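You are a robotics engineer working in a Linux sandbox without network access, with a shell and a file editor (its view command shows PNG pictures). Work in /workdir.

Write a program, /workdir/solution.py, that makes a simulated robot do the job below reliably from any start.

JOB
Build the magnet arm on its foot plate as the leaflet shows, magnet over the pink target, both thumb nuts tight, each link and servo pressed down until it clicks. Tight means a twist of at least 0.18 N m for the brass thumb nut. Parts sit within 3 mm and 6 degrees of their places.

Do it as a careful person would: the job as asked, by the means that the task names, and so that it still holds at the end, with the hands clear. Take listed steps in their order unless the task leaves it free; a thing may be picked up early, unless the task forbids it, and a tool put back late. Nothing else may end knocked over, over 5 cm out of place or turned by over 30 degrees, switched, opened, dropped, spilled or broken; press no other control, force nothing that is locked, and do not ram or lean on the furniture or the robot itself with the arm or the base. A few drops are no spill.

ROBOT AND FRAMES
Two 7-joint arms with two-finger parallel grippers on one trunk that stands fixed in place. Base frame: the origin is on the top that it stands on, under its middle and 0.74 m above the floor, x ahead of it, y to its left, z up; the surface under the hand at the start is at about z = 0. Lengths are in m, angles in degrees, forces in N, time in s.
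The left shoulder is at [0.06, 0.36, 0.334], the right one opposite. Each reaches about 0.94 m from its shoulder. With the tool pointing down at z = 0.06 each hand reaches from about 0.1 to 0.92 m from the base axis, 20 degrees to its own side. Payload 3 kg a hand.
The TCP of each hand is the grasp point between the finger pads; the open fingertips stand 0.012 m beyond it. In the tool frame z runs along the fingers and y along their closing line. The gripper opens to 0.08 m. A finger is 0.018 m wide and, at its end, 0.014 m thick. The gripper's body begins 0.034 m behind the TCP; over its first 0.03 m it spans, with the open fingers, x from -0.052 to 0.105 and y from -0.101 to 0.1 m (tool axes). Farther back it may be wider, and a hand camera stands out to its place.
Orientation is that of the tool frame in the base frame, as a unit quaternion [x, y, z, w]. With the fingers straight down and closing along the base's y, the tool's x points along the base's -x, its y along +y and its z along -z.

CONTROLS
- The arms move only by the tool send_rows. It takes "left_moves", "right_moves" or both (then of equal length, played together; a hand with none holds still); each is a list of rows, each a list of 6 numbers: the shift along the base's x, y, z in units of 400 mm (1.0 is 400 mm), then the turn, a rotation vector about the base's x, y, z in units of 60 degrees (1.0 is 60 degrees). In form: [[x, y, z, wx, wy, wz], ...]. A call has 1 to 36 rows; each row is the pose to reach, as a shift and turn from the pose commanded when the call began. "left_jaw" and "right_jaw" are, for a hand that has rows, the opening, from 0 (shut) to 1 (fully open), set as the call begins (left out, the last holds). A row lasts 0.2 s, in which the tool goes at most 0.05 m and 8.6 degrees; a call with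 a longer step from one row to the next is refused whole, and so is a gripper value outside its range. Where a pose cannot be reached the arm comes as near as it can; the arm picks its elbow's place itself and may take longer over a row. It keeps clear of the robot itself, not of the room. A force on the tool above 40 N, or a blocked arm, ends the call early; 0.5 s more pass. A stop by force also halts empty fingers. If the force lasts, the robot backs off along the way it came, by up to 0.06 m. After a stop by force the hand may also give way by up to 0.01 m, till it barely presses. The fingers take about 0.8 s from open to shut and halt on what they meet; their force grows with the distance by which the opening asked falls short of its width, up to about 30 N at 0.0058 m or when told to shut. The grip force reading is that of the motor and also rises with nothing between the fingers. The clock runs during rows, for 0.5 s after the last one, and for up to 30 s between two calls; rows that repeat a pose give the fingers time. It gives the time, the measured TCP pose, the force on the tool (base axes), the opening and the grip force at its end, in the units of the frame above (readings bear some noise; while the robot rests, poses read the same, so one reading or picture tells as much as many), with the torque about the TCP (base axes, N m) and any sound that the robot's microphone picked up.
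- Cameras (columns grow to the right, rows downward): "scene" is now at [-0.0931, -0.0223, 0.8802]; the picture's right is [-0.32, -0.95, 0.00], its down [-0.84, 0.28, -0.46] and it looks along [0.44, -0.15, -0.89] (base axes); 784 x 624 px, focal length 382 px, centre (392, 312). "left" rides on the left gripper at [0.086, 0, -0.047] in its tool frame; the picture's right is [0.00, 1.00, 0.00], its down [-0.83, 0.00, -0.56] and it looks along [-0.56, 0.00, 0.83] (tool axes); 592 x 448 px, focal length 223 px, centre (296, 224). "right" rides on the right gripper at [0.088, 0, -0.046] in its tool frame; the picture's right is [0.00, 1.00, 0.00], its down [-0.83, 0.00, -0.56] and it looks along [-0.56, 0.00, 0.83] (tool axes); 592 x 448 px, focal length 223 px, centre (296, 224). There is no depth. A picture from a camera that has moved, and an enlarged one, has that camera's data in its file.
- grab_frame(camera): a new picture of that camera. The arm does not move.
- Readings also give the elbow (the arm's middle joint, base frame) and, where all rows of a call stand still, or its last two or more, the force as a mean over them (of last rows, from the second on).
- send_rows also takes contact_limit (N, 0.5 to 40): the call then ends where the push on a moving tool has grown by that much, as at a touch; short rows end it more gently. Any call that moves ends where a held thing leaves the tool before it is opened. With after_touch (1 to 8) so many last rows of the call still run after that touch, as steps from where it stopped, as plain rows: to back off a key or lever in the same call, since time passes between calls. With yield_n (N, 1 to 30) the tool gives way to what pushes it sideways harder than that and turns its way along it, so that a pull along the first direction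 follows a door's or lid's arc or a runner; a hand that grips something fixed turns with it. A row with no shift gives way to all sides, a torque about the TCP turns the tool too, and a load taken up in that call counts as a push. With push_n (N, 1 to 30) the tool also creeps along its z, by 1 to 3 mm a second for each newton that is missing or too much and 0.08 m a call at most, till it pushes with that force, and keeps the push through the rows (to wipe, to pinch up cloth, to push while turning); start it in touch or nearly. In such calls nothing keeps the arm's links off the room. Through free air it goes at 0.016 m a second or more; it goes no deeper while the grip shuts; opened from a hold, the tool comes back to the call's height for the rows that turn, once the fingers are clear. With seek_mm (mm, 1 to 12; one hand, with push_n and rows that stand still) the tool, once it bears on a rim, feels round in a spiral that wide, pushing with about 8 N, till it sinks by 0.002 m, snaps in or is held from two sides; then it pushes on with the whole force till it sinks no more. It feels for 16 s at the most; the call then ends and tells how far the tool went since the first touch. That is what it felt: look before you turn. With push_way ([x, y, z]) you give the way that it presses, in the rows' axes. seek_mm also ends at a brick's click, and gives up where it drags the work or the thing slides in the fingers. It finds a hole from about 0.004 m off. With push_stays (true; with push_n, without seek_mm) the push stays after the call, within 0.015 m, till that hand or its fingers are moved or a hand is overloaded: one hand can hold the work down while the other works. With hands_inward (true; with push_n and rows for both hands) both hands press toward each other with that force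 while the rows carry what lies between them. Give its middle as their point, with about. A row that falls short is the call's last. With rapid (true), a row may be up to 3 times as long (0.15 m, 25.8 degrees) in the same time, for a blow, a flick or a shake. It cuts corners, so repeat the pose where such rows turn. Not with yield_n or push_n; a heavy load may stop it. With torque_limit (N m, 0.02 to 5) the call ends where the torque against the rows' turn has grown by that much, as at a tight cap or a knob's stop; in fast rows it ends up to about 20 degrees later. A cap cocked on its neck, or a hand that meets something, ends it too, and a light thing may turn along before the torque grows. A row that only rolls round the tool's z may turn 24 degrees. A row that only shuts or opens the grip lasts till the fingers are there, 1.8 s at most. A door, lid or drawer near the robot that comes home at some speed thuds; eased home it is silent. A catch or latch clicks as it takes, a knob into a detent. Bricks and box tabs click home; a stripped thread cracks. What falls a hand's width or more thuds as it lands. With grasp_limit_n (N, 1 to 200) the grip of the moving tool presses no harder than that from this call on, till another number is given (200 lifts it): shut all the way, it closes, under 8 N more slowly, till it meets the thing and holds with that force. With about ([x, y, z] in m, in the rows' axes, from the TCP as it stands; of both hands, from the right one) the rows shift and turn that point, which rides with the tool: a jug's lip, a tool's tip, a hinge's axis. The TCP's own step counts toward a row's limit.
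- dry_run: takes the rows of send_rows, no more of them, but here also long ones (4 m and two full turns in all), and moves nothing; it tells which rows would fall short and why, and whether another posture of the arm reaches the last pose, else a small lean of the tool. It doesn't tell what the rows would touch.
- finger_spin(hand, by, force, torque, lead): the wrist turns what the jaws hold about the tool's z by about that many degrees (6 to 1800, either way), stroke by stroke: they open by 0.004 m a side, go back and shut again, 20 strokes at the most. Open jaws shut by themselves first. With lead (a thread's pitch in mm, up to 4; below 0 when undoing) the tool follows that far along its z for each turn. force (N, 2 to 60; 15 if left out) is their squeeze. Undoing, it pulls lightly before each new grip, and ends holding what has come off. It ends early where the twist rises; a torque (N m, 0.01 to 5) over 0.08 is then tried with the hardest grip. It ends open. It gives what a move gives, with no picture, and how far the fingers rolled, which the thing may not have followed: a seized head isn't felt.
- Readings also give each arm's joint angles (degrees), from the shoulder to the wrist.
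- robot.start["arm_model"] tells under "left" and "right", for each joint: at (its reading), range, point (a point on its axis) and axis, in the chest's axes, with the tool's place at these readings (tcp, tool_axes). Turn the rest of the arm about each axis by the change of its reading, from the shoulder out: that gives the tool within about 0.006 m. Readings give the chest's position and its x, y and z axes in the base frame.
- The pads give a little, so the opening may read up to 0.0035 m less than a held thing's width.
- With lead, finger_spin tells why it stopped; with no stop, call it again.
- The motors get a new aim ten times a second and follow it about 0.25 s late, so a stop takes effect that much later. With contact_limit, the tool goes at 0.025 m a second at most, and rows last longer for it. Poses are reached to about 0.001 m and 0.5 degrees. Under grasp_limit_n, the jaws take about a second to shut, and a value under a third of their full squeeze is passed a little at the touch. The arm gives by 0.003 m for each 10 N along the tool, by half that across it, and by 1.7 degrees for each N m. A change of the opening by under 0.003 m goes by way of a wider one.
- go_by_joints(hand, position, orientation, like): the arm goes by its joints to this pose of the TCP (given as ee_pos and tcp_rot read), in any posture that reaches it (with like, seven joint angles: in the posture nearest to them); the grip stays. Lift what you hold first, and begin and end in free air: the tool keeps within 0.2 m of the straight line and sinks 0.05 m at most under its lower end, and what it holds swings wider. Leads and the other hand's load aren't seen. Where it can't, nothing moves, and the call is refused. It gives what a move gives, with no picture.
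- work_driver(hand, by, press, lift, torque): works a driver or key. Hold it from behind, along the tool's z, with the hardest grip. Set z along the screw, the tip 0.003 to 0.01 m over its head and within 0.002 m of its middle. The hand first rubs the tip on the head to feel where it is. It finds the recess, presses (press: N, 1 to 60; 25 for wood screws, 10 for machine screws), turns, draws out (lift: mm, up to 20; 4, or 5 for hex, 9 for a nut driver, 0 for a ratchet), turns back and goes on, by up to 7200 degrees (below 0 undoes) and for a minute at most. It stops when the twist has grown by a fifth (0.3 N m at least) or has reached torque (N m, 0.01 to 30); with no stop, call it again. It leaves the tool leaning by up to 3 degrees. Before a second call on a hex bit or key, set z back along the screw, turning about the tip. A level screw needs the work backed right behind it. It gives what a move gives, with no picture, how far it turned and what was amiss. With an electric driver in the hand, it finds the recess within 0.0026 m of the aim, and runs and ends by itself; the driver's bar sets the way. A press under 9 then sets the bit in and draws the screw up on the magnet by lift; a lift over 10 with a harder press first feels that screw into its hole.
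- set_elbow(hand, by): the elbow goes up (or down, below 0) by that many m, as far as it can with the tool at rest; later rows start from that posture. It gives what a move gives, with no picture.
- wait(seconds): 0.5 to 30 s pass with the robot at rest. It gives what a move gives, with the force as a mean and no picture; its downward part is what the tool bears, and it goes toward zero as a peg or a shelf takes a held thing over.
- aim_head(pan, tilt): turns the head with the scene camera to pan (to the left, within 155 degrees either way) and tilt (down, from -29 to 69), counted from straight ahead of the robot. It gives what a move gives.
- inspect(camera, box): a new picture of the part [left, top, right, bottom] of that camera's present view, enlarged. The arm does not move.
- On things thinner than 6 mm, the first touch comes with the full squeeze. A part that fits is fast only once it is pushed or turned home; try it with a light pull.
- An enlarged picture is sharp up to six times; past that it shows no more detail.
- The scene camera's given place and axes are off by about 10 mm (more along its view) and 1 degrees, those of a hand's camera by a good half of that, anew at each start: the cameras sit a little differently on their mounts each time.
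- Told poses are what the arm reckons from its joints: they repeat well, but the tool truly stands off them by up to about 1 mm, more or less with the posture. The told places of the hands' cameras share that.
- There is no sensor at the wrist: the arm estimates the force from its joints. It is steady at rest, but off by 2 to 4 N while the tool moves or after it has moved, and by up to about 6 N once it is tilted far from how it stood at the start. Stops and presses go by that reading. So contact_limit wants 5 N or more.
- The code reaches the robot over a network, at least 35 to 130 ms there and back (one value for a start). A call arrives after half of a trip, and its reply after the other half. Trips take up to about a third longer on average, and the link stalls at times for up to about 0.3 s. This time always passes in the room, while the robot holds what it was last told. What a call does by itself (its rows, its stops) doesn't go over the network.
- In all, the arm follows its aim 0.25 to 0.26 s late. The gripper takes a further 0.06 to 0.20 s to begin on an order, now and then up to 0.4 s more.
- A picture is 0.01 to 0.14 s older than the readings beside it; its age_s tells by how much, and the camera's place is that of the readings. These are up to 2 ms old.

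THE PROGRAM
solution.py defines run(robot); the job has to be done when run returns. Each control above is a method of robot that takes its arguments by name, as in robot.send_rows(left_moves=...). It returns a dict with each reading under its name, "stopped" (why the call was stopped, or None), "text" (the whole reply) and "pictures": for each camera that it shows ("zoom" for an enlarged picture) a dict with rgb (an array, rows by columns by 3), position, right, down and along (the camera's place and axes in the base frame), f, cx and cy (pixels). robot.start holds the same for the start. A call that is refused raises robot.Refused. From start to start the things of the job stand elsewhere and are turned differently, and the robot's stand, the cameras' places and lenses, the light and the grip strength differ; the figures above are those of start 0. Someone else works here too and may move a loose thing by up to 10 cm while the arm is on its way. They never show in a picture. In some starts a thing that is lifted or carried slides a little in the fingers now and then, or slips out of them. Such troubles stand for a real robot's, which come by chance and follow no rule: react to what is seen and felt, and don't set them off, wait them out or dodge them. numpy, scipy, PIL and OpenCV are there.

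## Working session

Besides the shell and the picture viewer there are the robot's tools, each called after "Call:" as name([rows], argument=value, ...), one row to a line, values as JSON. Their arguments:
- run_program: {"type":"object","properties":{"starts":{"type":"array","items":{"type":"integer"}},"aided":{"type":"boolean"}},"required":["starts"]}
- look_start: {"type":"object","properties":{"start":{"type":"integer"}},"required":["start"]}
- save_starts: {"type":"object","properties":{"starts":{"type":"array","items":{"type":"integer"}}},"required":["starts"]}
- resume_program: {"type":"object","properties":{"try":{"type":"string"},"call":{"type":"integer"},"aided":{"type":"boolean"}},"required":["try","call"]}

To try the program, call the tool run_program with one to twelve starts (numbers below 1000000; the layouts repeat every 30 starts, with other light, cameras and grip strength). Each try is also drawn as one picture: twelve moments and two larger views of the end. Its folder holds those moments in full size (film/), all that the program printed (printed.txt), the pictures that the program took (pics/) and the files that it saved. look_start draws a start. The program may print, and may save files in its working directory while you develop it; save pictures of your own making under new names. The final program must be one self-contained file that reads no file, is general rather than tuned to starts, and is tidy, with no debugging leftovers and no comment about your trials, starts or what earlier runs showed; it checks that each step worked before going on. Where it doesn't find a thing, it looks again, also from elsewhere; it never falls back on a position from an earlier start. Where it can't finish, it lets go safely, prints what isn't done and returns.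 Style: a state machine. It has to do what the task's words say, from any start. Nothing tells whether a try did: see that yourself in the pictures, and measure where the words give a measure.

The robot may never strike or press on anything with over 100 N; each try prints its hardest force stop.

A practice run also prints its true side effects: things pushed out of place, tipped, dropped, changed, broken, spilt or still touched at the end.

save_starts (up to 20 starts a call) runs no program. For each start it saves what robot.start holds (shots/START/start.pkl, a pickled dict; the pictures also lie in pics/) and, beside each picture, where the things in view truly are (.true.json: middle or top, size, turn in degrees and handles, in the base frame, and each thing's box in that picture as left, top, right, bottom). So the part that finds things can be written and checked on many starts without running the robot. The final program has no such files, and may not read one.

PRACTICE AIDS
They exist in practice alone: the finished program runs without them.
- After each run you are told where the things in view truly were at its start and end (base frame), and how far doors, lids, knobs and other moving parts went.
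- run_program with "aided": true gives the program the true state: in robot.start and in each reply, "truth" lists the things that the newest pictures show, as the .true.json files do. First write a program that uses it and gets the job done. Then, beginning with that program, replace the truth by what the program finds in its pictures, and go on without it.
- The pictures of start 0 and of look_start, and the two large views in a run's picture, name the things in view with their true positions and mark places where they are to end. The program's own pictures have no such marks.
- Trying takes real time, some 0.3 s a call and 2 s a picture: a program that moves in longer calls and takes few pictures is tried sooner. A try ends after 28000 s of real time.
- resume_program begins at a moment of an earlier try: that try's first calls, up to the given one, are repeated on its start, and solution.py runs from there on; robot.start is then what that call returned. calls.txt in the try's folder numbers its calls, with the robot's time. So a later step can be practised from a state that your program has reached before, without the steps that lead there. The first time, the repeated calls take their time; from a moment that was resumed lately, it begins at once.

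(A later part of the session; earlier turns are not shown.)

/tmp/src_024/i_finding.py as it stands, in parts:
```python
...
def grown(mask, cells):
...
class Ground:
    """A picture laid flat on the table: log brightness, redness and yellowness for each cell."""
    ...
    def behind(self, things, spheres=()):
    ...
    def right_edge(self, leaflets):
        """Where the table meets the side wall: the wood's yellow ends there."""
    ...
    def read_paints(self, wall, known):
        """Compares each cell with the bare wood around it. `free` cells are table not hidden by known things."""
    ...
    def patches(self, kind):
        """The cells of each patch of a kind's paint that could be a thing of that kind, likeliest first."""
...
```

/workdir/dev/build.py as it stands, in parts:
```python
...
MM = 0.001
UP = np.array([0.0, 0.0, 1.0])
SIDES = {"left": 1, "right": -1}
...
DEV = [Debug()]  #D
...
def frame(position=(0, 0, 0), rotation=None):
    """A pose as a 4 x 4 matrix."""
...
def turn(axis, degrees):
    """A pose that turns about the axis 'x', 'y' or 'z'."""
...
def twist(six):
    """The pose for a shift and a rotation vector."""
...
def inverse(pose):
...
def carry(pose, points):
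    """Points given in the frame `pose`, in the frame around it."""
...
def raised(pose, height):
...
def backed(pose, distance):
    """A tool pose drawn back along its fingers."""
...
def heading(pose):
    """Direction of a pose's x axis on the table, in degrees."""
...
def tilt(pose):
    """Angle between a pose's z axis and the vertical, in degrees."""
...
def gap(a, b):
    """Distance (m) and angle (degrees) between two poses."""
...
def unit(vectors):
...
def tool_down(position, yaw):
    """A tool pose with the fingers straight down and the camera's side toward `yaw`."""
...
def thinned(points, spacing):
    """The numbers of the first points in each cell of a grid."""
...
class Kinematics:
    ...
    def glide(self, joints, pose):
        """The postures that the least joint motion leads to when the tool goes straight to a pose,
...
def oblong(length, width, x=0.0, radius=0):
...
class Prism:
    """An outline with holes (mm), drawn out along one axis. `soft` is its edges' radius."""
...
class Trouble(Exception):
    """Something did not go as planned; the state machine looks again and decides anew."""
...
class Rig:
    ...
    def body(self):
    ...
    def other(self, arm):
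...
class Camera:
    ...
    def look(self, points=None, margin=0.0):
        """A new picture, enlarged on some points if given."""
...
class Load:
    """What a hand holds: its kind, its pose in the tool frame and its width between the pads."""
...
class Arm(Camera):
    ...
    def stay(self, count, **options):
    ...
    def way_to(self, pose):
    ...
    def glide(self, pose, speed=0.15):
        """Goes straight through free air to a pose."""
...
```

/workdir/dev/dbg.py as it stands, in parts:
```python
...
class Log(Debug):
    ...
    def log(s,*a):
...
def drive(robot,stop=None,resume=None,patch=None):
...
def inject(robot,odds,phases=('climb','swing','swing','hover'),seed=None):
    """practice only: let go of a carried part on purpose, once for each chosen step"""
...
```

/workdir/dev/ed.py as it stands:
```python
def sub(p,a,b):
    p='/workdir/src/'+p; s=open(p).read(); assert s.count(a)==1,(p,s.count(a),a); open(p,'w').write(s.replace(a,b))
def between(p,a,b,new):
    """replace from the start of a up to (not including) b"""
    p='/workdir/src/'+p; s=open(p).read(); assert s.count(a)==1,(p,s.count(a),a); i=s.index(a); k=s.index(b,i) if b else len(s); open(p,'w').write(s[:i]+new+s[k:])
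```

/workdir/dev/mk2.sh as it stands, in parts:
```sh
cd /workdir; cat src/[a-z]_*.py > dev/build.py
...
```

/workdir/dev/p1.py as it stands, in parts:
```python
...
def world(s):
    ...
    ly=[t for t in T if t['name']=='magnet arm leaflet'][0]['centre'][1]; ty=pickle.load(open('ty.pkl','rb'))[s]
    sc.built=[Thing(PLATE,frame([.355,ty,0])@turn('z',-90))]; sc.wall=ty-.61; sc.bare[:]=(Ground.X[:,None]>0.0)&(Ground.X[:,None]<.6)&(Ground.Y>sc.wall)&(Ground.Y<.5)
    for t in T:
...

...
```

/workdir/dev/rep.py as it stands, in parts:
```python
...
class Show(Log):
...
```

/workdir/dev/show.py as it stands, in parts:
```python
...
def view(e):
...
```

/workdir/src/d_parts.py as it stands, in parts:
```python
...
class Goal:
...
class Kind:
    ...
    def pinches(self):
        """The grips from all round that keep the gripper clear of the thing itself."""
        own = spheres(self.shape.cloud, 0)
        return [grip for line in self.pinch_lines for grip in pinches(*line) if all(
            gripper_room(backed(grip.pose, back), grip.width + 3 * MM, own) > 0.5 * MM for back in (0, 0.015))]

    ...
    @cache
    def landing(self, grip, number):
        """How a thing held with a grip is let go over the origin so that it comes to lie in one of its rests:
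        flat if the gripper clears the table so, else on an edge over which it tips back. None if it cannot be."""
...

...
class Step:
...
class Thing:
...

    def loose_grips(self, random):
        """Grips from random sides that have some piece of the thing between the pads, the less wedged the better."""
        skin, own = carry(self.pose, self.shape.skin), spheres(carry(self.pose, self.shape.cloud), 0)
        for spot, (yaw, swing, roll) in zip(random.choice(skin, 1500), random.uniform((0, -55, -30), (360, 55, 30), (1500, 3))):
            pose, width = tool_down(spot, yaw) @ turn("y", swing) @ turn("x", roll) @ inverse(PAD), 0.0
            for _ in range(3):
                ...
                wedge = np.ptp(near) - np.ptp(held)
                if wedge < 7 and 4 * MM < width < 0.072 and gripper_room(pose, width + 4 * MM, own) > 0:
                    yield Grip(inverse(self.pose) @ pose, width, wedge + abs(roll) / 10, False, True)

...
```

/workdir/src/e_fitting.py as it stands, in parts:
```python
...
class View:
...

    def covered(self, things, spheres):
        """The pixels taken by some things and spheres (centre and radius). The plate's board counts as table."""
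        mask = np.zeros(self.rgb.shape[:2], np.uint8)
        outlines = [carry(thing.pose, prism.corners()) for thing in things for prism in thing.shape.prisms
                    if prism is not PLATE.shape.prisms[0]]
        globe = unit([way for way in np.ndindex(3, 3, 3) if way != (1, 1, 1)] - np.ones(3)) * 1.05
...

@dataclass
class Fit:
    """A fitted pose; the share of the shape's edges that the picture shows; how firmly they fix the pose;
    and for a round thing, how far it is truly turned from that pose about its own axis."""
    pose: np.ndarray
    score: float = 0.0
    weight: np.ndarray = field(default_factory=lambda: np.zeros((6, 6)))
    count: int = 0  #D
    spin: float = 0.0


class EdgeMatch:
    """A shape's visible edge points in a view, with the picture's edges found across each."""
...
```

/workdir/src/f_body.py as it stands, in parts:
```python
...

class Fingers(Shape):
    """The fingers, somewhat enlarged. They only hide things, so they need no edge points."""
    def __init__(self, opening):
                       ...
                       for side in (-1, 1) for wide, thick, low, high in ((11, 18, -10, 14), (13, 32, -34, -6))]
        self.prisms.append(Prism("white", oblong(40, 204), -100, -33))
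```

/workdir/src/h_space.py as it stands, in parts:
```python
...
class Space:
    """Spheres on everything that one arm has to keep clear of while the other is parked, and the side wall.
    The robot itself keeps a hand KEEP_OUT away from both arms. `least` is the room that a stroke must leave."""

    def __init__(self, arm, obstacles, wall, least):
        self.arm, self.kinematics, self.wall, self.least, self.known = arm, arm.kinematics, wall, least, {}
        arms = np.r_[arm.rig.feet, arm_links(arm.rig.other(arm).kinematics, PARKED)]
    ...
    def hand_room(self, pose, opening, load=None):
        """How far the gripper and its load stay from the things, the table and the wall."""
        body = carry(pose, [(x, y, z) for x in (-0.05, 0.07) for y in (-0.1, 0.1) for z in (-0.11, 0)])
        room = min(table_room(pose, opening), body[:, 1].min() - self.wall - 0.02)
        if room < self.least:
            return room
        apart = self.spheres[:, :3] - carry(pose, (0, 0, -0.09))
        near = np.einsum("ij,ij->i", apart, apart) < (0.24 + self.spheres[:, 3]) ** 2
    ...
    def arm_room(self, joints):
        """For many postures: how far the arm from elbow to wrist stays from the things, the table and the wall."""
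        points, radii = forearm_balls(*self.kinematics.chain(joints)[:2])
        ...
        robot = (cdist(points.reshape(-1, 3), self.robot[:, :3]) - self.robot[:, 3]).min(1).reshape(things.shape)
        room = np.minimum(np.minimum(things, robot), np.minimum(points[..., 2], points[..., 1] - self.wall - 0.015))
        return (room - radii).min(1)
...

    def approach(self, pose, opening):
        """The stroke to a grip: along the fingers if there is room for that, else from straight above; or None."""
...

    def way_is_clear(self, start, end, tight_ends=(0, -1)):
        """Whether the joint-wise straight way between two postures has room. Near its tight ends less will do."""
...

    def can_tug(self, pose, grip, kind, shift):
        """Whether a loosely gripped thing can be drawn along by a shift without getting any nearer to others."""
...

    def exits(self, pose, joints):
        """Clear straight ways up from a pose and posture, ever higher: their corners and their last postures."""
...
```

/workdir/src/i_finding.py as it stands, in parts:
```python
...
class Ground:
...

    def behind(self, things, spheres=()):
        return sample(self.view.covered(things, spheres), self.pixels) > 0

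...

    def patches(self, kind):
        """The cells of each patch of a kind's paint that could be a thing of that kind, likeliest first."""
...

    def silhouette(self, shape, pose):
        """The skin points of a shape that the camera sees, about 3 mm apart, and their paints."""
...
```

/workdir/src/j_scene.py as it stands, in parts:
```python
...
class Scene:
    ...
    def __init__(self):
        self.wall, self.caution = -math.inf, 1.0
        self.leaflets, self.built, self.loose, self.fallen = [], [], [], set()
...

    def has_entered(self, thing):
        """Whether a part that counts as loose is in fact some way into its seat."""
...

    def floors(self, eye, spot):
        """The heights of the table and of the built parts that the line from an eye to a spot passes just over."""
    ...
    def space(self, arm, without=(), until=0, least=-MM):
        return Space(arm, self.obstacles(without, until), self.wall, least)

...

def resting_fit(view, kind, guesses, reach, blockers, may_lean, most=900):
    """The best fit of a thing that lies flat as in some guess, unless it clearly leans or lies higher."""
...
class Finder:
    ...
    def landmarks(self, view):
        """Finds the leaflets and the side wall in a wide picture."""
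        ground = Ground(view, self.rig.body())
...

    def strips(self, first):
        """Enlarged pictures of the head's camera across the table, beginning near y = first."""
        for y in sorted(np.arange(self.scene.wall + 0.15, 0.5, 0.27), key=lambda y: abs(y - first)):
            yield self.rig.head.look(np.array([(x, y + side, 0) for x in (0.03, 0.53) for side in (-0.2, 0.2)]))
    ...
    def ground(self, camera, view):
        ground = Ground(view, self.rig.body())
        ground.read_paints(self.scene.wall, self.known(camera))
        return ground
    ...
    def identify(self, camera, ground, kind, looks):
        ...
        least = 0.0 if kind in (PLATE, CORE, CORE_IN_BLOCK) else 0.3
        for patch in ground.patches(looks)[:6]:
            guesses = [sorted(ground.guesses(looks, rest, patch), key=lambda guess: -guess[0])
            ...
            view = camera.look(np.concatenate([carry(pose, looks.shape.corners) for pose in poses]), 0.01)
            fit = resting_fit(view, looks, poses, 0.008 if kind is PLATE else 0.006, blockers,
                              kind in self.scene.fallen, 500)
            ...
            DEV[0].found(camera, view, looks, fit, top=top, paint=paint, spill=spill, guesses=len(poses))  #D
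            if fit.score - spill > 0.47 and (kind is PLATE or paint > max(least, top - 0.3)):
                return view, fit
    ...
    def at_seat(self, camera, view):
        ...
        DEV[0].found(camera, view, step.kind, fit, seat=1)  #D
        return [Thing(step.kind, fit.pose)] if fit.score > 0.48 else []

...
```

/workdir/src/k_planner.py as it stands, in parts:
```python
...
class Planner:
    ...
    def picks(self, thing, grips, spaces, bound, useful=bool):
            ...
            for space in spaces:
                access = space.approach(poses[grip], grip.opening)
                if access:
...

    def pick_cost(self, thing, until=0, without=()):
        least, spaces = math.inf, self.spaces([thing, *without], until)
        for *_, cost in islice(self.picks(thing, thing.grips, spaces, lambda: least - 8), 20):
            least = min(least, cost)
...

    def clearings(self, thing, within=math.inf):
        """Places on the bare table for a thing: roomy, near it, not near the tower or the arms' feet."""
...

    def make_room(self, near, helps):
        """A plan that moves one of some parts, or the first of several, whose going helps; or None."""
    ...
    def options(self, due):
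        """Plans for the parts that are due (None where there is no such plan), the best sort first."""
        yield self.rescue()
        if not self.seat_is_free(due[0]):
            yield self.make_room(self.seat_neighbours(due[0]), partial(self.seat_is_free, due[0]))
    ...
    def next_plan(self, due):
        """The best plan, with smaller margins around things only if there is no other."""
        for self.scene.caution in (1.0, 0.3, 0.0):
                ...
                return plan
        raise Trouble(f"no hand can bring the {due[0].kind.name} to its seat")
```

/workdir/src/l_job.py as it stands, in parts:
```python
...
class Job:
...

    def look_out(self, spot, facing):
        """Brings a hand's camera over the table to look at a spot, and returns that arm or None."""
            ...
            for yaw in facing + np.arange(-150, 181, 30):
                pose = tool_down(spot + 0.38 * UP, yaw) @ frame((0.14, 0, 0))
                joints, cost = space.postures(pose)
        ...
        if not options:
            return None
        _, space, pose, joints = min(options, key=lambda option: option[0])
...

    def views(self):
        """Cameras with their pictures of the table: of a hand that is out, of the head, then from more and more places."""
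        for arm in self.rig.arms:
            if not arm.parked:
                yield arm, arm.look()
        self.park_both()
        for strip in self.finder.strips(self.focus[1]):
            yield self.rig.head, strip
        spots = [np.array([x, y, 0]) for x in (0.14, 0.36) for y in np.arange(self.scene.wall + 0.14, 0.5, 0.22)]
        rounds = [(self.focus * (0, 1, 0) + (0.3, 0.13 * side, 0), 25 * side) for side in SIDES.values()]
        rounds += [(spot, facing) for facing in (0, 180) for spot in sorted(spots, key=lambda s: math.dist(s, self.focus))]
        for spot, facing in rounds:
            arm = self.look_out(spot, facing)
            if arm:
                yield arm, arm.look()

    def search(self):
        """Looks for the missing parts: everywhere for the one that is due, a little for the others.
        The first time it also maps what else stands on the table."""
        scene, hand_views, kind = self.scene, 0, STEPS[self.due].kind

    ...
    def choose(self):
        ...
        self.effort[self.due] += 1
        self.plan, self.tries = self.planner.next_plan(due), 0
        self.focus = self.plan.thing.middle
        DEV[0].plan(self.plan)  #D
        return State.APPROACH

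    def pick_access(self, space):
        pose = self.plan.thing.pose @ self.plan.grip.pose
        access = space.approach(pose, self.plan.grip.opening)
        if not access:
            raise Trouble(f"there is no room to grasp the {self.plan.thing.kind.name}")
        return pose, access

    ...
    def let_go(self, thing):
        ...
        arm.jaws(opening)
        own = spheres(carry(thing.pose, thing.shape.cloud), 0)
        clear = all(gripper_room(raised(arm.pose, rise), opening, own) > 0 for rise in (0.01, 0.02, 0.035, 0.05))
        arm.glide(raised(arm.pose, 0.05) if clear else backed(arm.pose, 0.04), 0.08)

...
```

```bash
cd /workdir/dev; cat > /tmp/e.py <<'E'
from ed import *
# ---- back wall
sub('h_space.py','''    """Spheres on everything that one arm has to keep clear of while the other is parked, and the side wall.''','''    """Spheres on everything that one arm has to keep clear of while the other is parked, and the walls.''')
sub('h_space.py','''    def __init__(self, arm, obstacles, wall, least):
        self.arm, self.kinematics, self.wall, self.least, self.known = arm, arm.kinematics, wall, least, {}''','''    def __init__(self, arm, obstacles, walls, least):
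        self.arm, self.kinematics, self.walls, self.least, self.known = arm, arm.kinematics, walls, least, {}''')
between('h_space.py','''        """How far the gripper and its load stay from the things, the table and the wall."""''','''        if room < self.least:
            return room
        apart''','''        """How far the gripper and its load stay from the things, the table and the walls."""
        room = min(table_room(pose, opening), self.walls.room(carry(pose, GRIPPER_OUTLINE)).min() - 0.012)
''')
sub('h_space.py','stays from the things, the table and the wall."""','stays from the things, the table and the walls."""')
sub('h_space.py','np.minimum(points[..., 2], points[..., 1] - self.wall - 0.015))','np.minimum(points[..., 2], self.walls.room(points) - 0.015))')
sub('h_space.py','''@dataclass
class Access:''','''@dataclass
class Walls:
    """The y of the wall on the right, and the x up to which the wall ahead surely leaves room."""
    side: float = -math.inf
    back: float = math.inf

    def room(self, points):
        return np.minimum(points[..., 1] - self.side, self.back - points[..., 0])


@dataclass
class Access:''')
sub('f_body.py','''class Fingers(Shape):''','''GRIPPER_OUTLINE = MM * np.array([(x, y, z) for x, y in ((107, 0), (-53, 0), *product((-26, 26), (-102, 102)))
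                                 for z in (-34, -130)] + [(0, -50, 12), (0, 50, 12)])


class Fingers(Shape):''')
sub('j_scene.py','self.wall, self.caution = -math.inf, 1.0','self.walls, self.caution = Walls(), 1.0')
sub('j_scene.py','self.obstacles(without, until), self.wall, least)','self.obstacles(without, until), self.walls, least)')
between('j_scene.py','''        """Finds the leaflets and the side wall in a wide picture."""''','''    def strips''','''        """Finds the leaflets, which stand before the wall ahead, and the side wall in a wide picture."""
        ground = Ground(view, self.rig.body())
        leaflets = self.scene.leaflets = ground.leaflets()
        back = max((leaflet.corners[:, 0].max() for leaflet in leaflets), default=math.inf)
        self.scene.walls = Walls(ground.right_edge(leaflets), back)
        DEV[0].log("landmarks", [(l.pose[:2, 3], heading(l.pose)) for l in leaflets], self.scene.walls.side, back)  #D

''')
sub('j_scene.py','np.arange(self.scene.wall + 0.15, 0.5, 0.27)','np.arange(self.scene.walls.side + 0.15, 0.5, 0.27)')
sub('j_scene.py','ground.read_paints(self.scene.wall, self.known(camera))','ground.read_paints(self.scene.walls.side, self.known(camera))')
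sub('l_job.py','''        spots = [np.array([x, y, 0]) for x in (0.14, 0.36) for y in np.arange(self.scene.wall + 0.14, 0.5, 0.22)]''','''        spots = [np.array([x, y, 0]) for x in (0.14, 0.36) for y in np.arange(self.scene.walls.side + 0.14, 0.5, 0.22)]''')

# ---- own clearance
sub('d_parts.py','''        own = spheres(self.shape.cloud, 0)
        return [grip for line in self.pinch_lines for grip in pinches(*line) if all(
            gripper_room(backed(grip.pose, back), grip.width + 3 * MM, own) > 0.5 * MM for back in (0, 0.015))]''','''        own = spheres(np.r_[self.shape.points[::3], self.shape.skin], 0)
        return [grip for line in self.pinch_lines for grip in pinches(*line) if all(
            gripper_room(backed(grip.pose, back), opening, own) > 0.5 * MM
            for back, opening in product((0, 0.015), (grip.width + 3 * MM, grip.opening)))]''')
sub('d_parts.py','''    def loose_grips(self, random):''','''    def is_open_above(self, tool, opening):
        """Whether open fingers around the thing can go straight up without catching it."""
        own = spheres(carry(self.pose, self.shape.cloud), 0)
        return all(gripper_room(raised(tool, rise), opening, own) > 0 for rise in (0.006, 0.012, 0.02, 0.035, 0.05))

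    def loose_grips(self, random):''')
between('d_parts.py','''        for spot, (yaw, swing, roll) in zip(random.choice(skin, 1500)''','''            pose, width = tool_down(spot, yaw)''','''        turns = random.uniform((0, -55, -30), (360, 55, 30), (3000, 3))
        for spot, (yaw, swing, roll) in zip(random.choice(skin, len(turns)), turns):
''')
sub('d_parts.py','if wedge < 7 and','if wedge < 12 and')
between('h_space.py','''    def approach(self, pose, opening):''','''    def way_is_clear''','''    def approach(self, thing, grip):
        """The stroke to a grip: along the fingers if there is room for that, else from straight above; or None."""
        pose = thing.pose @ grip.pose
        if self.hand_room(pose, grip.opening) < self.least:
            return None
        along = self.access(pose, backed(pose, 0.09), grip.opening)
        above = along or self.access(pose, raised(pose, 0.08), grip.opening)
        if along or (above and thing.is_open_above(pose, grip.opening)):
            return above
        return self.access(pose, backed(pose, 0.05), grip.opening)

''')
between('h_space.py','''    def can_tug(self, pose, grip, kind, shift):''','''    def exits''','''    def can_tug(self, thing, grip, joints, shift):
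        """Whether a loosely gripped thing can be drawn along by a shift without getting any nearer to others."""
        load, start = Load(thing.kind, inverse(grip.pose), grip.width), raised(thing.pose @ grip.pose, TUG_LIFT)
        least = min(0.0, self.hand_room(start, grip.opening, load)) - 0.5 * MM
        shares = np.linspace(0, 1, 2 + int(np.linalg.norm(shift) / 0.01))[1:]
        if any(self.hand_room(frame(share * shift) @ start, grip.opening, load) < least for share in shares):
            return False
        joints, arrived = self.kinematics.glide(joints, frame(shift) @ start)
        return arrived[0] and self.awkwardness(joints)[0] < 40

''')
sub('k_planner.py','access = space.approach(poses[grip], grip.opening)','access = space.approach(thing, grip)')
sub('l_job.py','''        pose = self.plan.thing.pose @ self.plan.grip.pose
        access = space.approach(pose, self.plan.grip.opening)
        if not access:
            raise Trouble(f"there is no room to grasp the {self.plan.thing.kind.name}")
        return pose, access''','''        thing, grip = self.plan.thing, self.plan.grip
        access = space.approach(thing, grip)
        if not access:
            raise Trouble(f"there is no room to grasp the {thing.kind.name}")
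        return thing.pose @ grip.pose, access''')
sub('l_job.py','''        own = spheres(carry(thing.pose, thing.shape.cloud), 0)
        clear = all(gripper_room(raised(arm.pose, rise), opening, own) > 0 for rise in (0.01, 0.02, 0.035, 0.05))
        arm.glide(raised(arm.pose, 0.05) if clear else backed(arm.pose, 0.04), 0.08)''','''        arm.glide(raised(arm.pose, 0.05) if thing.is_open_above(arm.pose, opening) else backed(arm.pose, 0.04), 0.08)''')

# ---- places, look-ahead, tug
sub('k_planner.py','''    def pick_cost(self, thing, until=0, without=()):
        least, spaces = math.inf, self.spaces([thing, *without], until)
        for *_, cost in islice(self.picks(thing, thing.grips, spaces, lambda: least - 8), 20):''','''    def pick_cost(self, thing, until=0, without=(), useful=bool):
        least, spaces = math.inf, self.spaces([thing, *without], until)
        for *_, cost in islice(self.picks(thing, thing.grips, spaces, lambda: least - 8, useful), 20):''')
between('k_planner.py','''    def clearings(self, thing, within=math.inf):''','''    def make_room(self''','''    def places(self, thing):
        """Places on the table for a thing, how far it stays clear of all else there, and how little each is liked:
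        they should be roomy, near it, and not near the tower, the walls or the arms' feet."""
        scene, places = self.scene, Ground.PLACES[::10, ::10].reshape(-1, 3)
        obstacles = np.r_[scene.obstacles([thing]), scene.obstacles([thing], len(STEPS)), MAST, self.rig.feet]
        taken = (~grown(scene.bare, 12) | (Ground.X[:, None] < 0.06)).astype(np.uint8)
        for x, y, _, radius in obstacles[obstacles[:, 2] < 0.3]:
            cv2.circle(taken, (round((y - Ground.Y[0]) / Ground.CELL), round((x - Ground.X[0]) / Ground.CELL)),
                       math.ceil(radius / Ground.CELL), 1, -1)
        room = cv2.distanceTransform(1 - taken, cv2.DIST_L2, 5)[::10, ::10].ravel() * Ground.CELL - thing.shape.radius
        cost = 0.06 * np.linalg.norm(places - thing.middle, axis=1) - np.minimum(room, 0.09)
        cost += 0.5 * np.maximum(0, 0.2 - scene.walls.room(places))
        shunned = [(arm.kinematics.shoulder, 0.28) for arm in self.rig.arms] + [(scene.built[0].pose[:3, 3], 0.17)]
        for centre, radius in shunned:
            cost += 0.5 * np.maximum(0, radius - np.linalg.norm(places[:, :2] - centre[:2], axis=1))
        order = np.argsort(cost)
        return places[order], room[order], cost[order]

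    def clearings(self, thing):
        """The best free places for a thing, well apart from each other and from those that did not work."""
        places, room, _ = self.places(thing)
        passed, chosen = [thing.middle] + self.bad_places, []
        for place in places[room > 0.01]:
            if len(chosen) < 12 and min(math.dist(place[:2], other[:2]) for other in passed + chosen) > 0.05:
                chosen.append(place)
        return chosen

    def prospect(self, thing, ignored):
        """The cost of a thing's next move: to its seat or, if it has fallen over, to a less tilted rest."""
        plan, rests = self.install(thing, ignored), thing.kind.rests_up_to(tilt(thing.pose) - 7)
        return min(plan.cost if plan else math.inf, self.pick_cost(
            thing, 0, ignored, lambda grip: any(thing.kind.landing(grip, rest) for rest in rests)))

    def move_to(self, thing, place, rest, spaces, ignored):
        """A plan that lays a thing in a rest at a place, turned so that it can go on from there; or None."""
        turns = [frame(place) @ turn("z", heading(thing.pose) + yaw) for yaw in range(0, 360, 30)]
        twins = [np.eye(4)] + [turn("z", 180)] * (thing.kind.folds == 2 and rest == 0)

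        def goals(grip):
            landing = thing.kind.landing(grip, rest)
            return [landing.moved(motion) for motion in turns] if landing else []

        found = []
        for _ in range(4):
            plan = self.transfer(thing, goals, None, spaces)
            if not plan:
                break
            onward = self.prospect(Thing(thing.kind, plan.settled).laid(), ignored)
            if onward < math.inf:
                found.append(replace(plan, cost=plan.cost + max(0, onward - 15)))
            if onward < 22:
                break
            used = plan.settled @ inverse(thing.kind.landing(plan.grip, rest).settled)
            turns = [motion for motion in turns if min(gap(motion @ twin, used)[1] for twin in twins) > 45]
        return cheapest(found)

    def relocation(self, thing, righting=-10):
        """A plan that moves a thing to a clearing, where it lies less tilted by `righting` degrees or more; or None."""
        rests = thing.kind.rests_up_to(tilt(thing.pose) - righting)
        if not rests or self.pick_cost(thing) == math.inf:
            return None
        spaces, places = self.spaces([thing]), self.clearings(thing)
        ignored = [thing] + ([] if self.seat_is_free(thing) else self.seat_neighbours(thing))
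        return first(cheapest((self.move_to(thing, place, rest, spaces, ignored) for place in places), 3)
                     for rest in rests)

    def tug(self, thing):
        """A plan that drags a thing out of a tight spot to a better place nearby, or None."""
        places, _, costs = self.places(thing)
        shifts = (places - thing.middle) * (1, 1, 0)
        distance = np.linalg.norm(shifts, axis=1)
        wanted = np.flatnonzero((distance > 0.025) & (distance < 0.22) & (costs < costs[distance.argmin()] - 0.008))
        wanted = wanted[np.sort(thinned(shifts[wanted], 0.035))]
        best, grips = None, thing.loose_grips(self.random)
        for space, grip, cost in islice(self.picks(thing, grips, self.spaces([thing]), lambda: 30), 40):
            joints = space.approach(thing, grip).joints
            for shift, extra in zip(shifts[wanted], 200 * (costs[wanted] - costs[wanted].min(initial=1))):
                if best and cost + extra > best.cost:
                    break
                if space.can_tug(thing, grip, joints, shift):
                    goal = thing.kind.grounded(frame(shift) @ thing.pose)
                    best = Plan(thing, space.arm, grip, goal, goal, None, cost + extra)
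        return best

''')
sub('d_parts.py','''    @cache
    def landing(''','''    def rests_up_to(self, degrees):
        return [number for number, rest in enumerate(self.rests) if tilt(rest) <= degrees]

    @cache
    def landing(''')
sub('k_planner.py','''        yield self.rescue()
''','''        due = [thing for thing in due if self.scene.over_seat(thing) < math.inf] or due
        yield self.rescue()
''')
between('j_scene.py','''    def has_entered(self, thing):''','''    def floors''','''    def over_seat(self, thing):
        """How high a part that counts as loose stands over its seat; infinite if it does not stand there."""
        number = self.step_of(thing)
        if number != len(self.built) or not thing.upright:
            return math.inf
        *aside, height = thing.pose[:3, 3] - self.seat(number)[:3, 3]
        return height if math.hypot(*aside) < 3 * MM and height > -4 * MM else math.inf

    def has_entered(self, thing):
        return self.over_seat(thing) < (STEPS[len(self.built)].depth - 2.5) * MM

''')

# ---- finding
sub('j_scene.py','''            fit = resting_fit(view, looks, poses, 0.008''','''            fit = resting_fit(view, kind, poses, 0.008''')
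sub('j_scene.py','''            if fit.score - spill > 0.47 and (kind is PLATE''','''            if fit.score - spill > 0.47 and fit.count > 70 and (kind is PLATE''')
sub('j_scene.py','''if fit.score > 0.48 else []''','''if fit.score > 0.48 and fit.count > 70 else []''')
sub('e_fitting.py','''    """A fitted pose; the share of the shape's edges that the picture shows; how firmly they fix the pose;
    and for a round thing, how far it is truly turned from that pose about its own axis."""''','''    """A fitted pose; the share of the shape's edge points that the picture shows; how firmly they fix the pose;
    how many are in view; and for a round thing, how far it is truly turned from that pose about its own axis."""''')
sub('e_fitting.py','count: int = 0  #D','count: int = 0')
between('j_scene.py','''def resting_fit(''','''@dataclass
class Sighting''','''def resting_fit(view, kind, guesses, reach, others, may_lean, most=900):
    """The best fit of a thing that lies flat as in some guess, unless it clearly leans or lies higher.
    That is believed more readily where it touches another thing, and never where it would reach into the table."""
    fit = best_fit(view, kind, guesses, reach, partial(resting_prior, kind), others, most)
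    if not may_lean:
        return fit
    middle = carry(fit.pose, kind.shape.middle)
    guesses = [frame(middle) @ turn(axis, angle) @ frame(-middle) @ fit.pose
               for axis, angle in (("x", 0), ("x", 15), ("x", -15), ("y", 15), ("y", -15))]
    leaning = best_fit(view, kind, guesses, reach, partial(
        stiffness, shift=(6, 6, 5), tilt=(10, 10, 10), spinless=kind.folds == 360), others, most)
    cloud = carry(leaning.pose, kind.shape.cloud)
    propped = any(cKDTree(cloud).query(carry(other.pose, other.shape.cloud))[0].min() < 0.009 for other in others)
    better = leaning.score > fit.score + (0.06 if propped else 0.15)
    return leaning if better and cloud[:, 2].min() > -3 * MM else fit


''')
sub('f_body.py','''        self.prisms.append(Prism("white", oblong(40, 204), -100, -33))''','''        self.prisms.append(Prism("white", oblong(40, 204), -100, -33))
        self.cloud = np.zeros((1, 3))''')
sub('e_fitting.py','''    def covered(self, things, spheres):
        """The pixels taken by some things and spheres (centre and radius). The plate's board counts as table."""
        mask = np.zeros(self.rgb.shape[:2], np.uint8)
        outlines = [carry(thing.pose, prism.corners()) for thing in things for prism in thing.shape.prisms
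                    if prism is not PLATE.shape.prisms[0]]''','''    def covered(self, things, spheres, paints=None):
        """The pixels taken by some things, or by their pieces of some paints, and by spheres (centre and radius).
        The plate's board counts as table."""
        mask = np.zeros(self.rgb.shape[:2], np.uint8)
        outlines = [carry(thing.pose, prism.corners()) for thing in things for prism in thing.shape.prisms
                    if prism is not PLATE.shape.prisms[0] and (not paints or prism.paint in paints)]''')
sub('i_finding.py','''    def behind(self, things, spheres=()):
        return sample(self.view.covered(things, spheres), self.pixels) > 0''','''    def behind(self, things, spheres=(), paints=None):
        return sample(self.view.covered(things, spheres, paints), self.pixels) > 0''')
between('i_finding.py','''    def patches(self, kind):''','''    def silhouette''','''    def patches(self, kind, stands):
        """The cells of each patch of a kind's paint that could be a thing of that kind, likeliest first.
        A brightly painted thing also shows where it lies on one of the `stands`, if that has another paint."""
        free = self.free
        if stands and kind.paint in ("red", "yellow", "blue"):
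            free = free | (self.seen & self.behind(stands) & ~grown(self.behind(stands, (), (kind.paint, "pink")), 1))
        painted = (self.likeness[kind.paint] > 0) & grown(free, 12)
        count, labels = cv2.connectedComponents(grown(painted, 2).astype(np.uint8))
        area = (kind.shape.paints == kind.paint).sum() / 4
        whole, shown = (np.bincount(labels[cells], minlength=count) for cells in (painted, painted & free))
        misfit = np.abs(np.log(np.maximum(shown, 1) / area))
        wanted, near = (shown > 0.25 * whole) & (shown > 0.08 * area), grown(painted & free, 5)
        return [self.PLACES[(labels == k) & near] for k in np.argsort(misfit) if k and wanted[k]]

''')
sub('j_scene.py','''        for patch in ground.patches(looks)[:6]:''','''        for patch in ground.patches(looks, self.scene.built if kind in self.scene.fallen else [])[:6]:''')

# ---- no plan: look again
sub('l_job.py','''        self.plan, self.tries = self.planner.next_plan(due), 0
        self.focus = self.plan.thing.middle
''','''        self.plan, self.tries = self.planner.next_plan(due), 0
        self.focus = (self.plan.thing if self.plan else due[0]).middle
        if not self.plan:
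            self.scene.forget(due[0])
            raise Trouble(f"no hand can bring the {due[0].kind.name} to its seat")
''')
sub('k_planner.py','''        """The best plan, with smaller margins around things only if there is no other."""''','''        """The best plan, with smaller margins around things only if there is no other; or None."""''')
sub('k_planner.py','''        raise Trouble(f"no hand can bring the {due[0].kind.name} to its seat")''','''        return None''')
between('l_job.py','''    def views(self):''','''    def search(self):''','''    def views(self):
        """Cameras with their pictures of the table: of a hand that is out, of the head, then from more and more places.
        A thing for which there was no plan is first looked at from near by."""
        if self.troubled_state is State.CHOOSE:
            self.look_out(self.focus * (1, 1, 0), 90 * self.effort[self.due], 0.26)
        for arm in self.rig.arms:
            if not arm.parked:
                yield arm, arm.look()
        self.park_both()
        for strip in self.finder.strips(self.focus[1]):
            yield self.rig.head, strip
        spots = [np.array([x, y, 0]) for x in (0.14, 0.36) for y in np.arange(self.scene.walls.side + 0.14, 0.5, 0.22)]
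        spots.sort(key=lambda spot: math.dist(spot, self.focus))
        rounds = [(self.focus * (0, 1, 0) + (0.3, 0.13 * side, 0), 25 * side) for side in SIDES.values()]
        for spot, facing in rounds + [(spot, facing) for facing in (0, 180) for spot in spots]:
            arm = self.look_out(spot, facing)
            if arm:
                yield arm, arm.look()

''')
sub('l_job.py','''    def look_out(self, spot, facing):''','''    def look_out(self, spot, facing, height=0.38):''')
sub('l_job.py','''pose = tool_down(spot + 0.38 * UP, yaw) @ frame((0.14, 0, 0))''','''pose = tool_down(spot + height * UP, yaw) @ frame((0.37 * height, 0, 0))''')
E
python -B - < /tmp/e.py; sh mk.sh; sed -i 's/sc.wall=ty-.61; /sc.walls=Walls(ty-.61,.70); sc.wall=ty-.61; /' p1.py; cat >> rep.py <<'E'
_load=load
def load(run,ck,show=True):
    j=_load(run,ck,show); sc=j.scene
    if not hasattr(sc,'walls'): sc.walls=Walls(sc.wall,max(l.corners[:,0].max() for l in sc.leaflets))
    return j
E
export OMP_NUM_THREADS=1 OPENBLAS_NUM_THREADS=1; cat > _a.py <<'E'
from rep import *
for k in (BASE_SERVO,YELLOW_LINK,NUT,RED_LINK,COIL,CORE,BRACKET,TURNTABLE,SHOULDER_SERVO,ELBOW_SERVO): print(k.name,len(k.pinches),[round(tilt(r)) for r in k.rests])
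for run,ck in (('026_start68','492_CHOOSE'),('026_start63','89_CHOOSE'),('026_start63','112_CHOOSE'),('026_start63','138_CHOOSE'),('026_start64','122_CHOOSE')):
    j=load(run,ck,False); t=time.time(); L=Show(j.rig.robot,0); L.job=j; DEV[0]=L
    try: j.choose()
    except Trouble as e: print(e)
    print(time.time()-t)
E
python -B _a.py
```

```text
base servo 468 [0, 48, 90, 143, 180]
yellow link 539 [0, 90, 90, 90, 90, 126, 126, 174]
brass thumb nut 2304 [0, 38, 90, 180]
red link 656 [0, 90, 90, 180]
red magnet coil 920 [0, 83, 180]
steel magnet core 234 [87, 180]
blue magnet bracket 500 [0, 90, 90, 90, 90, 180]
grey turntable 1152 [0, 90, 90, 90, 118, 180]
shoulder servo 1060 [0, 82, 90, 180]
elbow servo 1062 [0, 79, 90, 180]
0 0s PLAN MOVE yellow link left grip LOOSE lean -3>-3 tilt 127>127>127 cost 24.5 short 0.0 caution 1.0 from [0.475,0.033] to [0.406,0.193,0.026]
14.877650499343872
0 0s PLAN MOVE base servo right grip LOOSE lean -1>-1 tilt 89>89>89 cost 1.3 short 0.0 caution 1.0 from [0.432,0.02] to [0.418,-0.173,0.019]
7.437846660614014
0 0s PLAN MOVE base servo right grip p288 lean 45>45 tilt 90>90>90 cost 43.4 short 0.0 caution 1.0 from [0.44,-0.214] to [0.521,-0.376,0.016]
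7.503044128417969
0 0s PLAN MOVE base servo right grip p276 lean 29>30 tilt 91>90>90 cost 15.2 short 0.0 caution 1.0 from [0.442,-0.386] to [0.562,-0.381,0.016]
6.806030750274658
0 0s PLAN brass thumb nut left grip 7 lean -0>0 tilt 0>0>0 cost 1.9 short 0.0 caution 1.0 from [0.355,0.074] to [0.355,0.073,0.049]
3.8408589363098145
```

```bash
cd /workdir/dev; export OMP_NUM_THREADS=1 OPENBLAS_NUM_THREADS=1; time timeout 570 python -B mc.py $(seq 0 2 130) 2>&1 | cut -c1-220 | tail -20
```

```text
84 drop yellow link tilt 126 at [0.222,0.029,0.015] ty 0.03 TUGyell:r3. TUGyell:r3. TUGyell:r3. [no hand can bring the yellow link to its seat] FAIL 14s
116 drop brass thumb nut tilt 0 at [0.361,0.02,0.02] ty 0.03 [no hand can bring the brass thumb nut to its seat] FAIL 32s
drop 64 of 66
move 0 of 0
real	6m14.711s
user	10m3.067s
sys	0m0.538s
```

```bash
cd /workdir/dev; cat > /tmp/e.py <<'E'
from ed import *
between('k_planner.py','''    def tug(self, thing):''','''    def make_room(self''','''    def tug(self, thing):
        """A plan that drags a thing out of a tight spot to a better place nearby, and tips it if it lies askew."""
        places, _, costs = self.places(thing)
        shifts, askew = (places - thing.middle) * (1, 1, 0), (tilt(thing.pose) + 45) % 90 - 45
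        tip = math.copysign(0.3, askew) * (abs(askew) > 20) * unit(np.cross(thing.pose[:3, 2], UP))
        tipped = thing.kind.grounded(frame(thing.middle) @ twist(np.r_[0, 0, 0, tip]) @ frame(-thing.middle) @ thing.pose)
        distance = np.linalg.norm(shifts, axis=1)
        better = tip.any() | ((distance > 0.025) & (costs < costs[distance.argmin()] - 0.008))
        wanted = np.flatnonzero((distance < 0.22) & better)
        wanted = wanted[np.sort(thinned(shifts[wanted], 0.035))]
        best, grips = None, thing.loose_grips(self.random)
        for space, grip, cost in islice(self.picks(thing, grips, self.spaces([thing]), lambda: 30), 60):
            joints = space.approach(thing, grip).joints
            for shift, extra in zip(shifts[wanted], 200 * (costs[wanted] - costs.min())):
                if best and cost + extra > best.cost:
                    break
                if space.can_tug(thing, grip, joints, shift):
                    goal = frame(shift) @ tipped
                    if space.hand_room(raised(goal @ grip.pose, TUG_LIFT), grip.opening) < 0:
                        goal, extra = thing.kind.grounded(frame(shift) @ thing.pose), extra + 15
                    best = cheapest([best, Plan(thing, space.arm, grip, goal, goal, None, cost + extra)])
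        return best

''')
between('l_job.py','''        *way, sink = plan.goal[:3, 3] - plan.thing.pose[:3, 3]''','''            DEV[0].pose("tugged"''','''        lifted, end = raised(arm.pose, TUG_LIFT), plan.goal @ plan.grip.pose
        drawn = frame((end - lifted)[:3, 3] * (1, 1, 0)) @ lifted
        try:
            arm.stay(7, jaw=0, grasp_limit_n=8)
            DEV[0].pose("shut", arm, arm.pose, plan.grip.width)  #D
            for pose in lifted, drawn, raised(end, TUG_LIFT):
                if arm.shift(arm.way_to(pose), 0.025, contact_limit=9):
                    break
''')
E
python -B - < /tmp/e.py; sh mk.sh; export OMP_NUM_THREADS=1 OPENBLAS_NUM_THREADS=1; python -B _a.py | tail -10 | head -4; python -B mc.py 84 84 84| cut -c1-200
```

```text
0 0s PLAN MOVE yellow link right grip LOOSE lean 12>-6 tilt 127>110>110 cost 42.0 short 0.0 caution 1.0 from [0.475,0.033] to [0.444,-0.026,0.022]
20.591671466827393
0 0s PLAN MOVE base servo right grip LOOSE lean -1>-1 tilt 89>89>89 cost 9.5 short 0.0 caution 1.0 from [0.432,0.02] to [0.418,-0.173,0.019]
4.6997833251953125
84 drop yellow link tilt 126 at [0.222,0.029,0.015] ty 0.03 TUGyell:r9. MOVEyell:r18.~40 MOVEyell:l24. yell:l8. 9s
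84 drop yellow link tilt 126 at [0.222,0.029,0.015] ty 0.03 TUGyell:r9. MOVEyell:r18.~40 MOVEyell:l24. yell:l8. 9s
84 drop yellow link tilt 126 at [0.222,0.029,0.015] ty 0.03 TUGyell:r9. MOVEyell:r18.~40 MOVEyell:l24. yell:l8. 9s
drop 3 of 3
move 0 of 0
```

```bash
cd /workdir/dev; cat > r3.py <<'E'
def run(robot):
    inject(robot,{0:.25,10:.4,11:.9})
    drive(robot,stop=lambda job,state: state is State.RECOVER and job.effort[job.due]>12)
E
sh mk2.sh dev/r3.py
```

```text
(no output)
```

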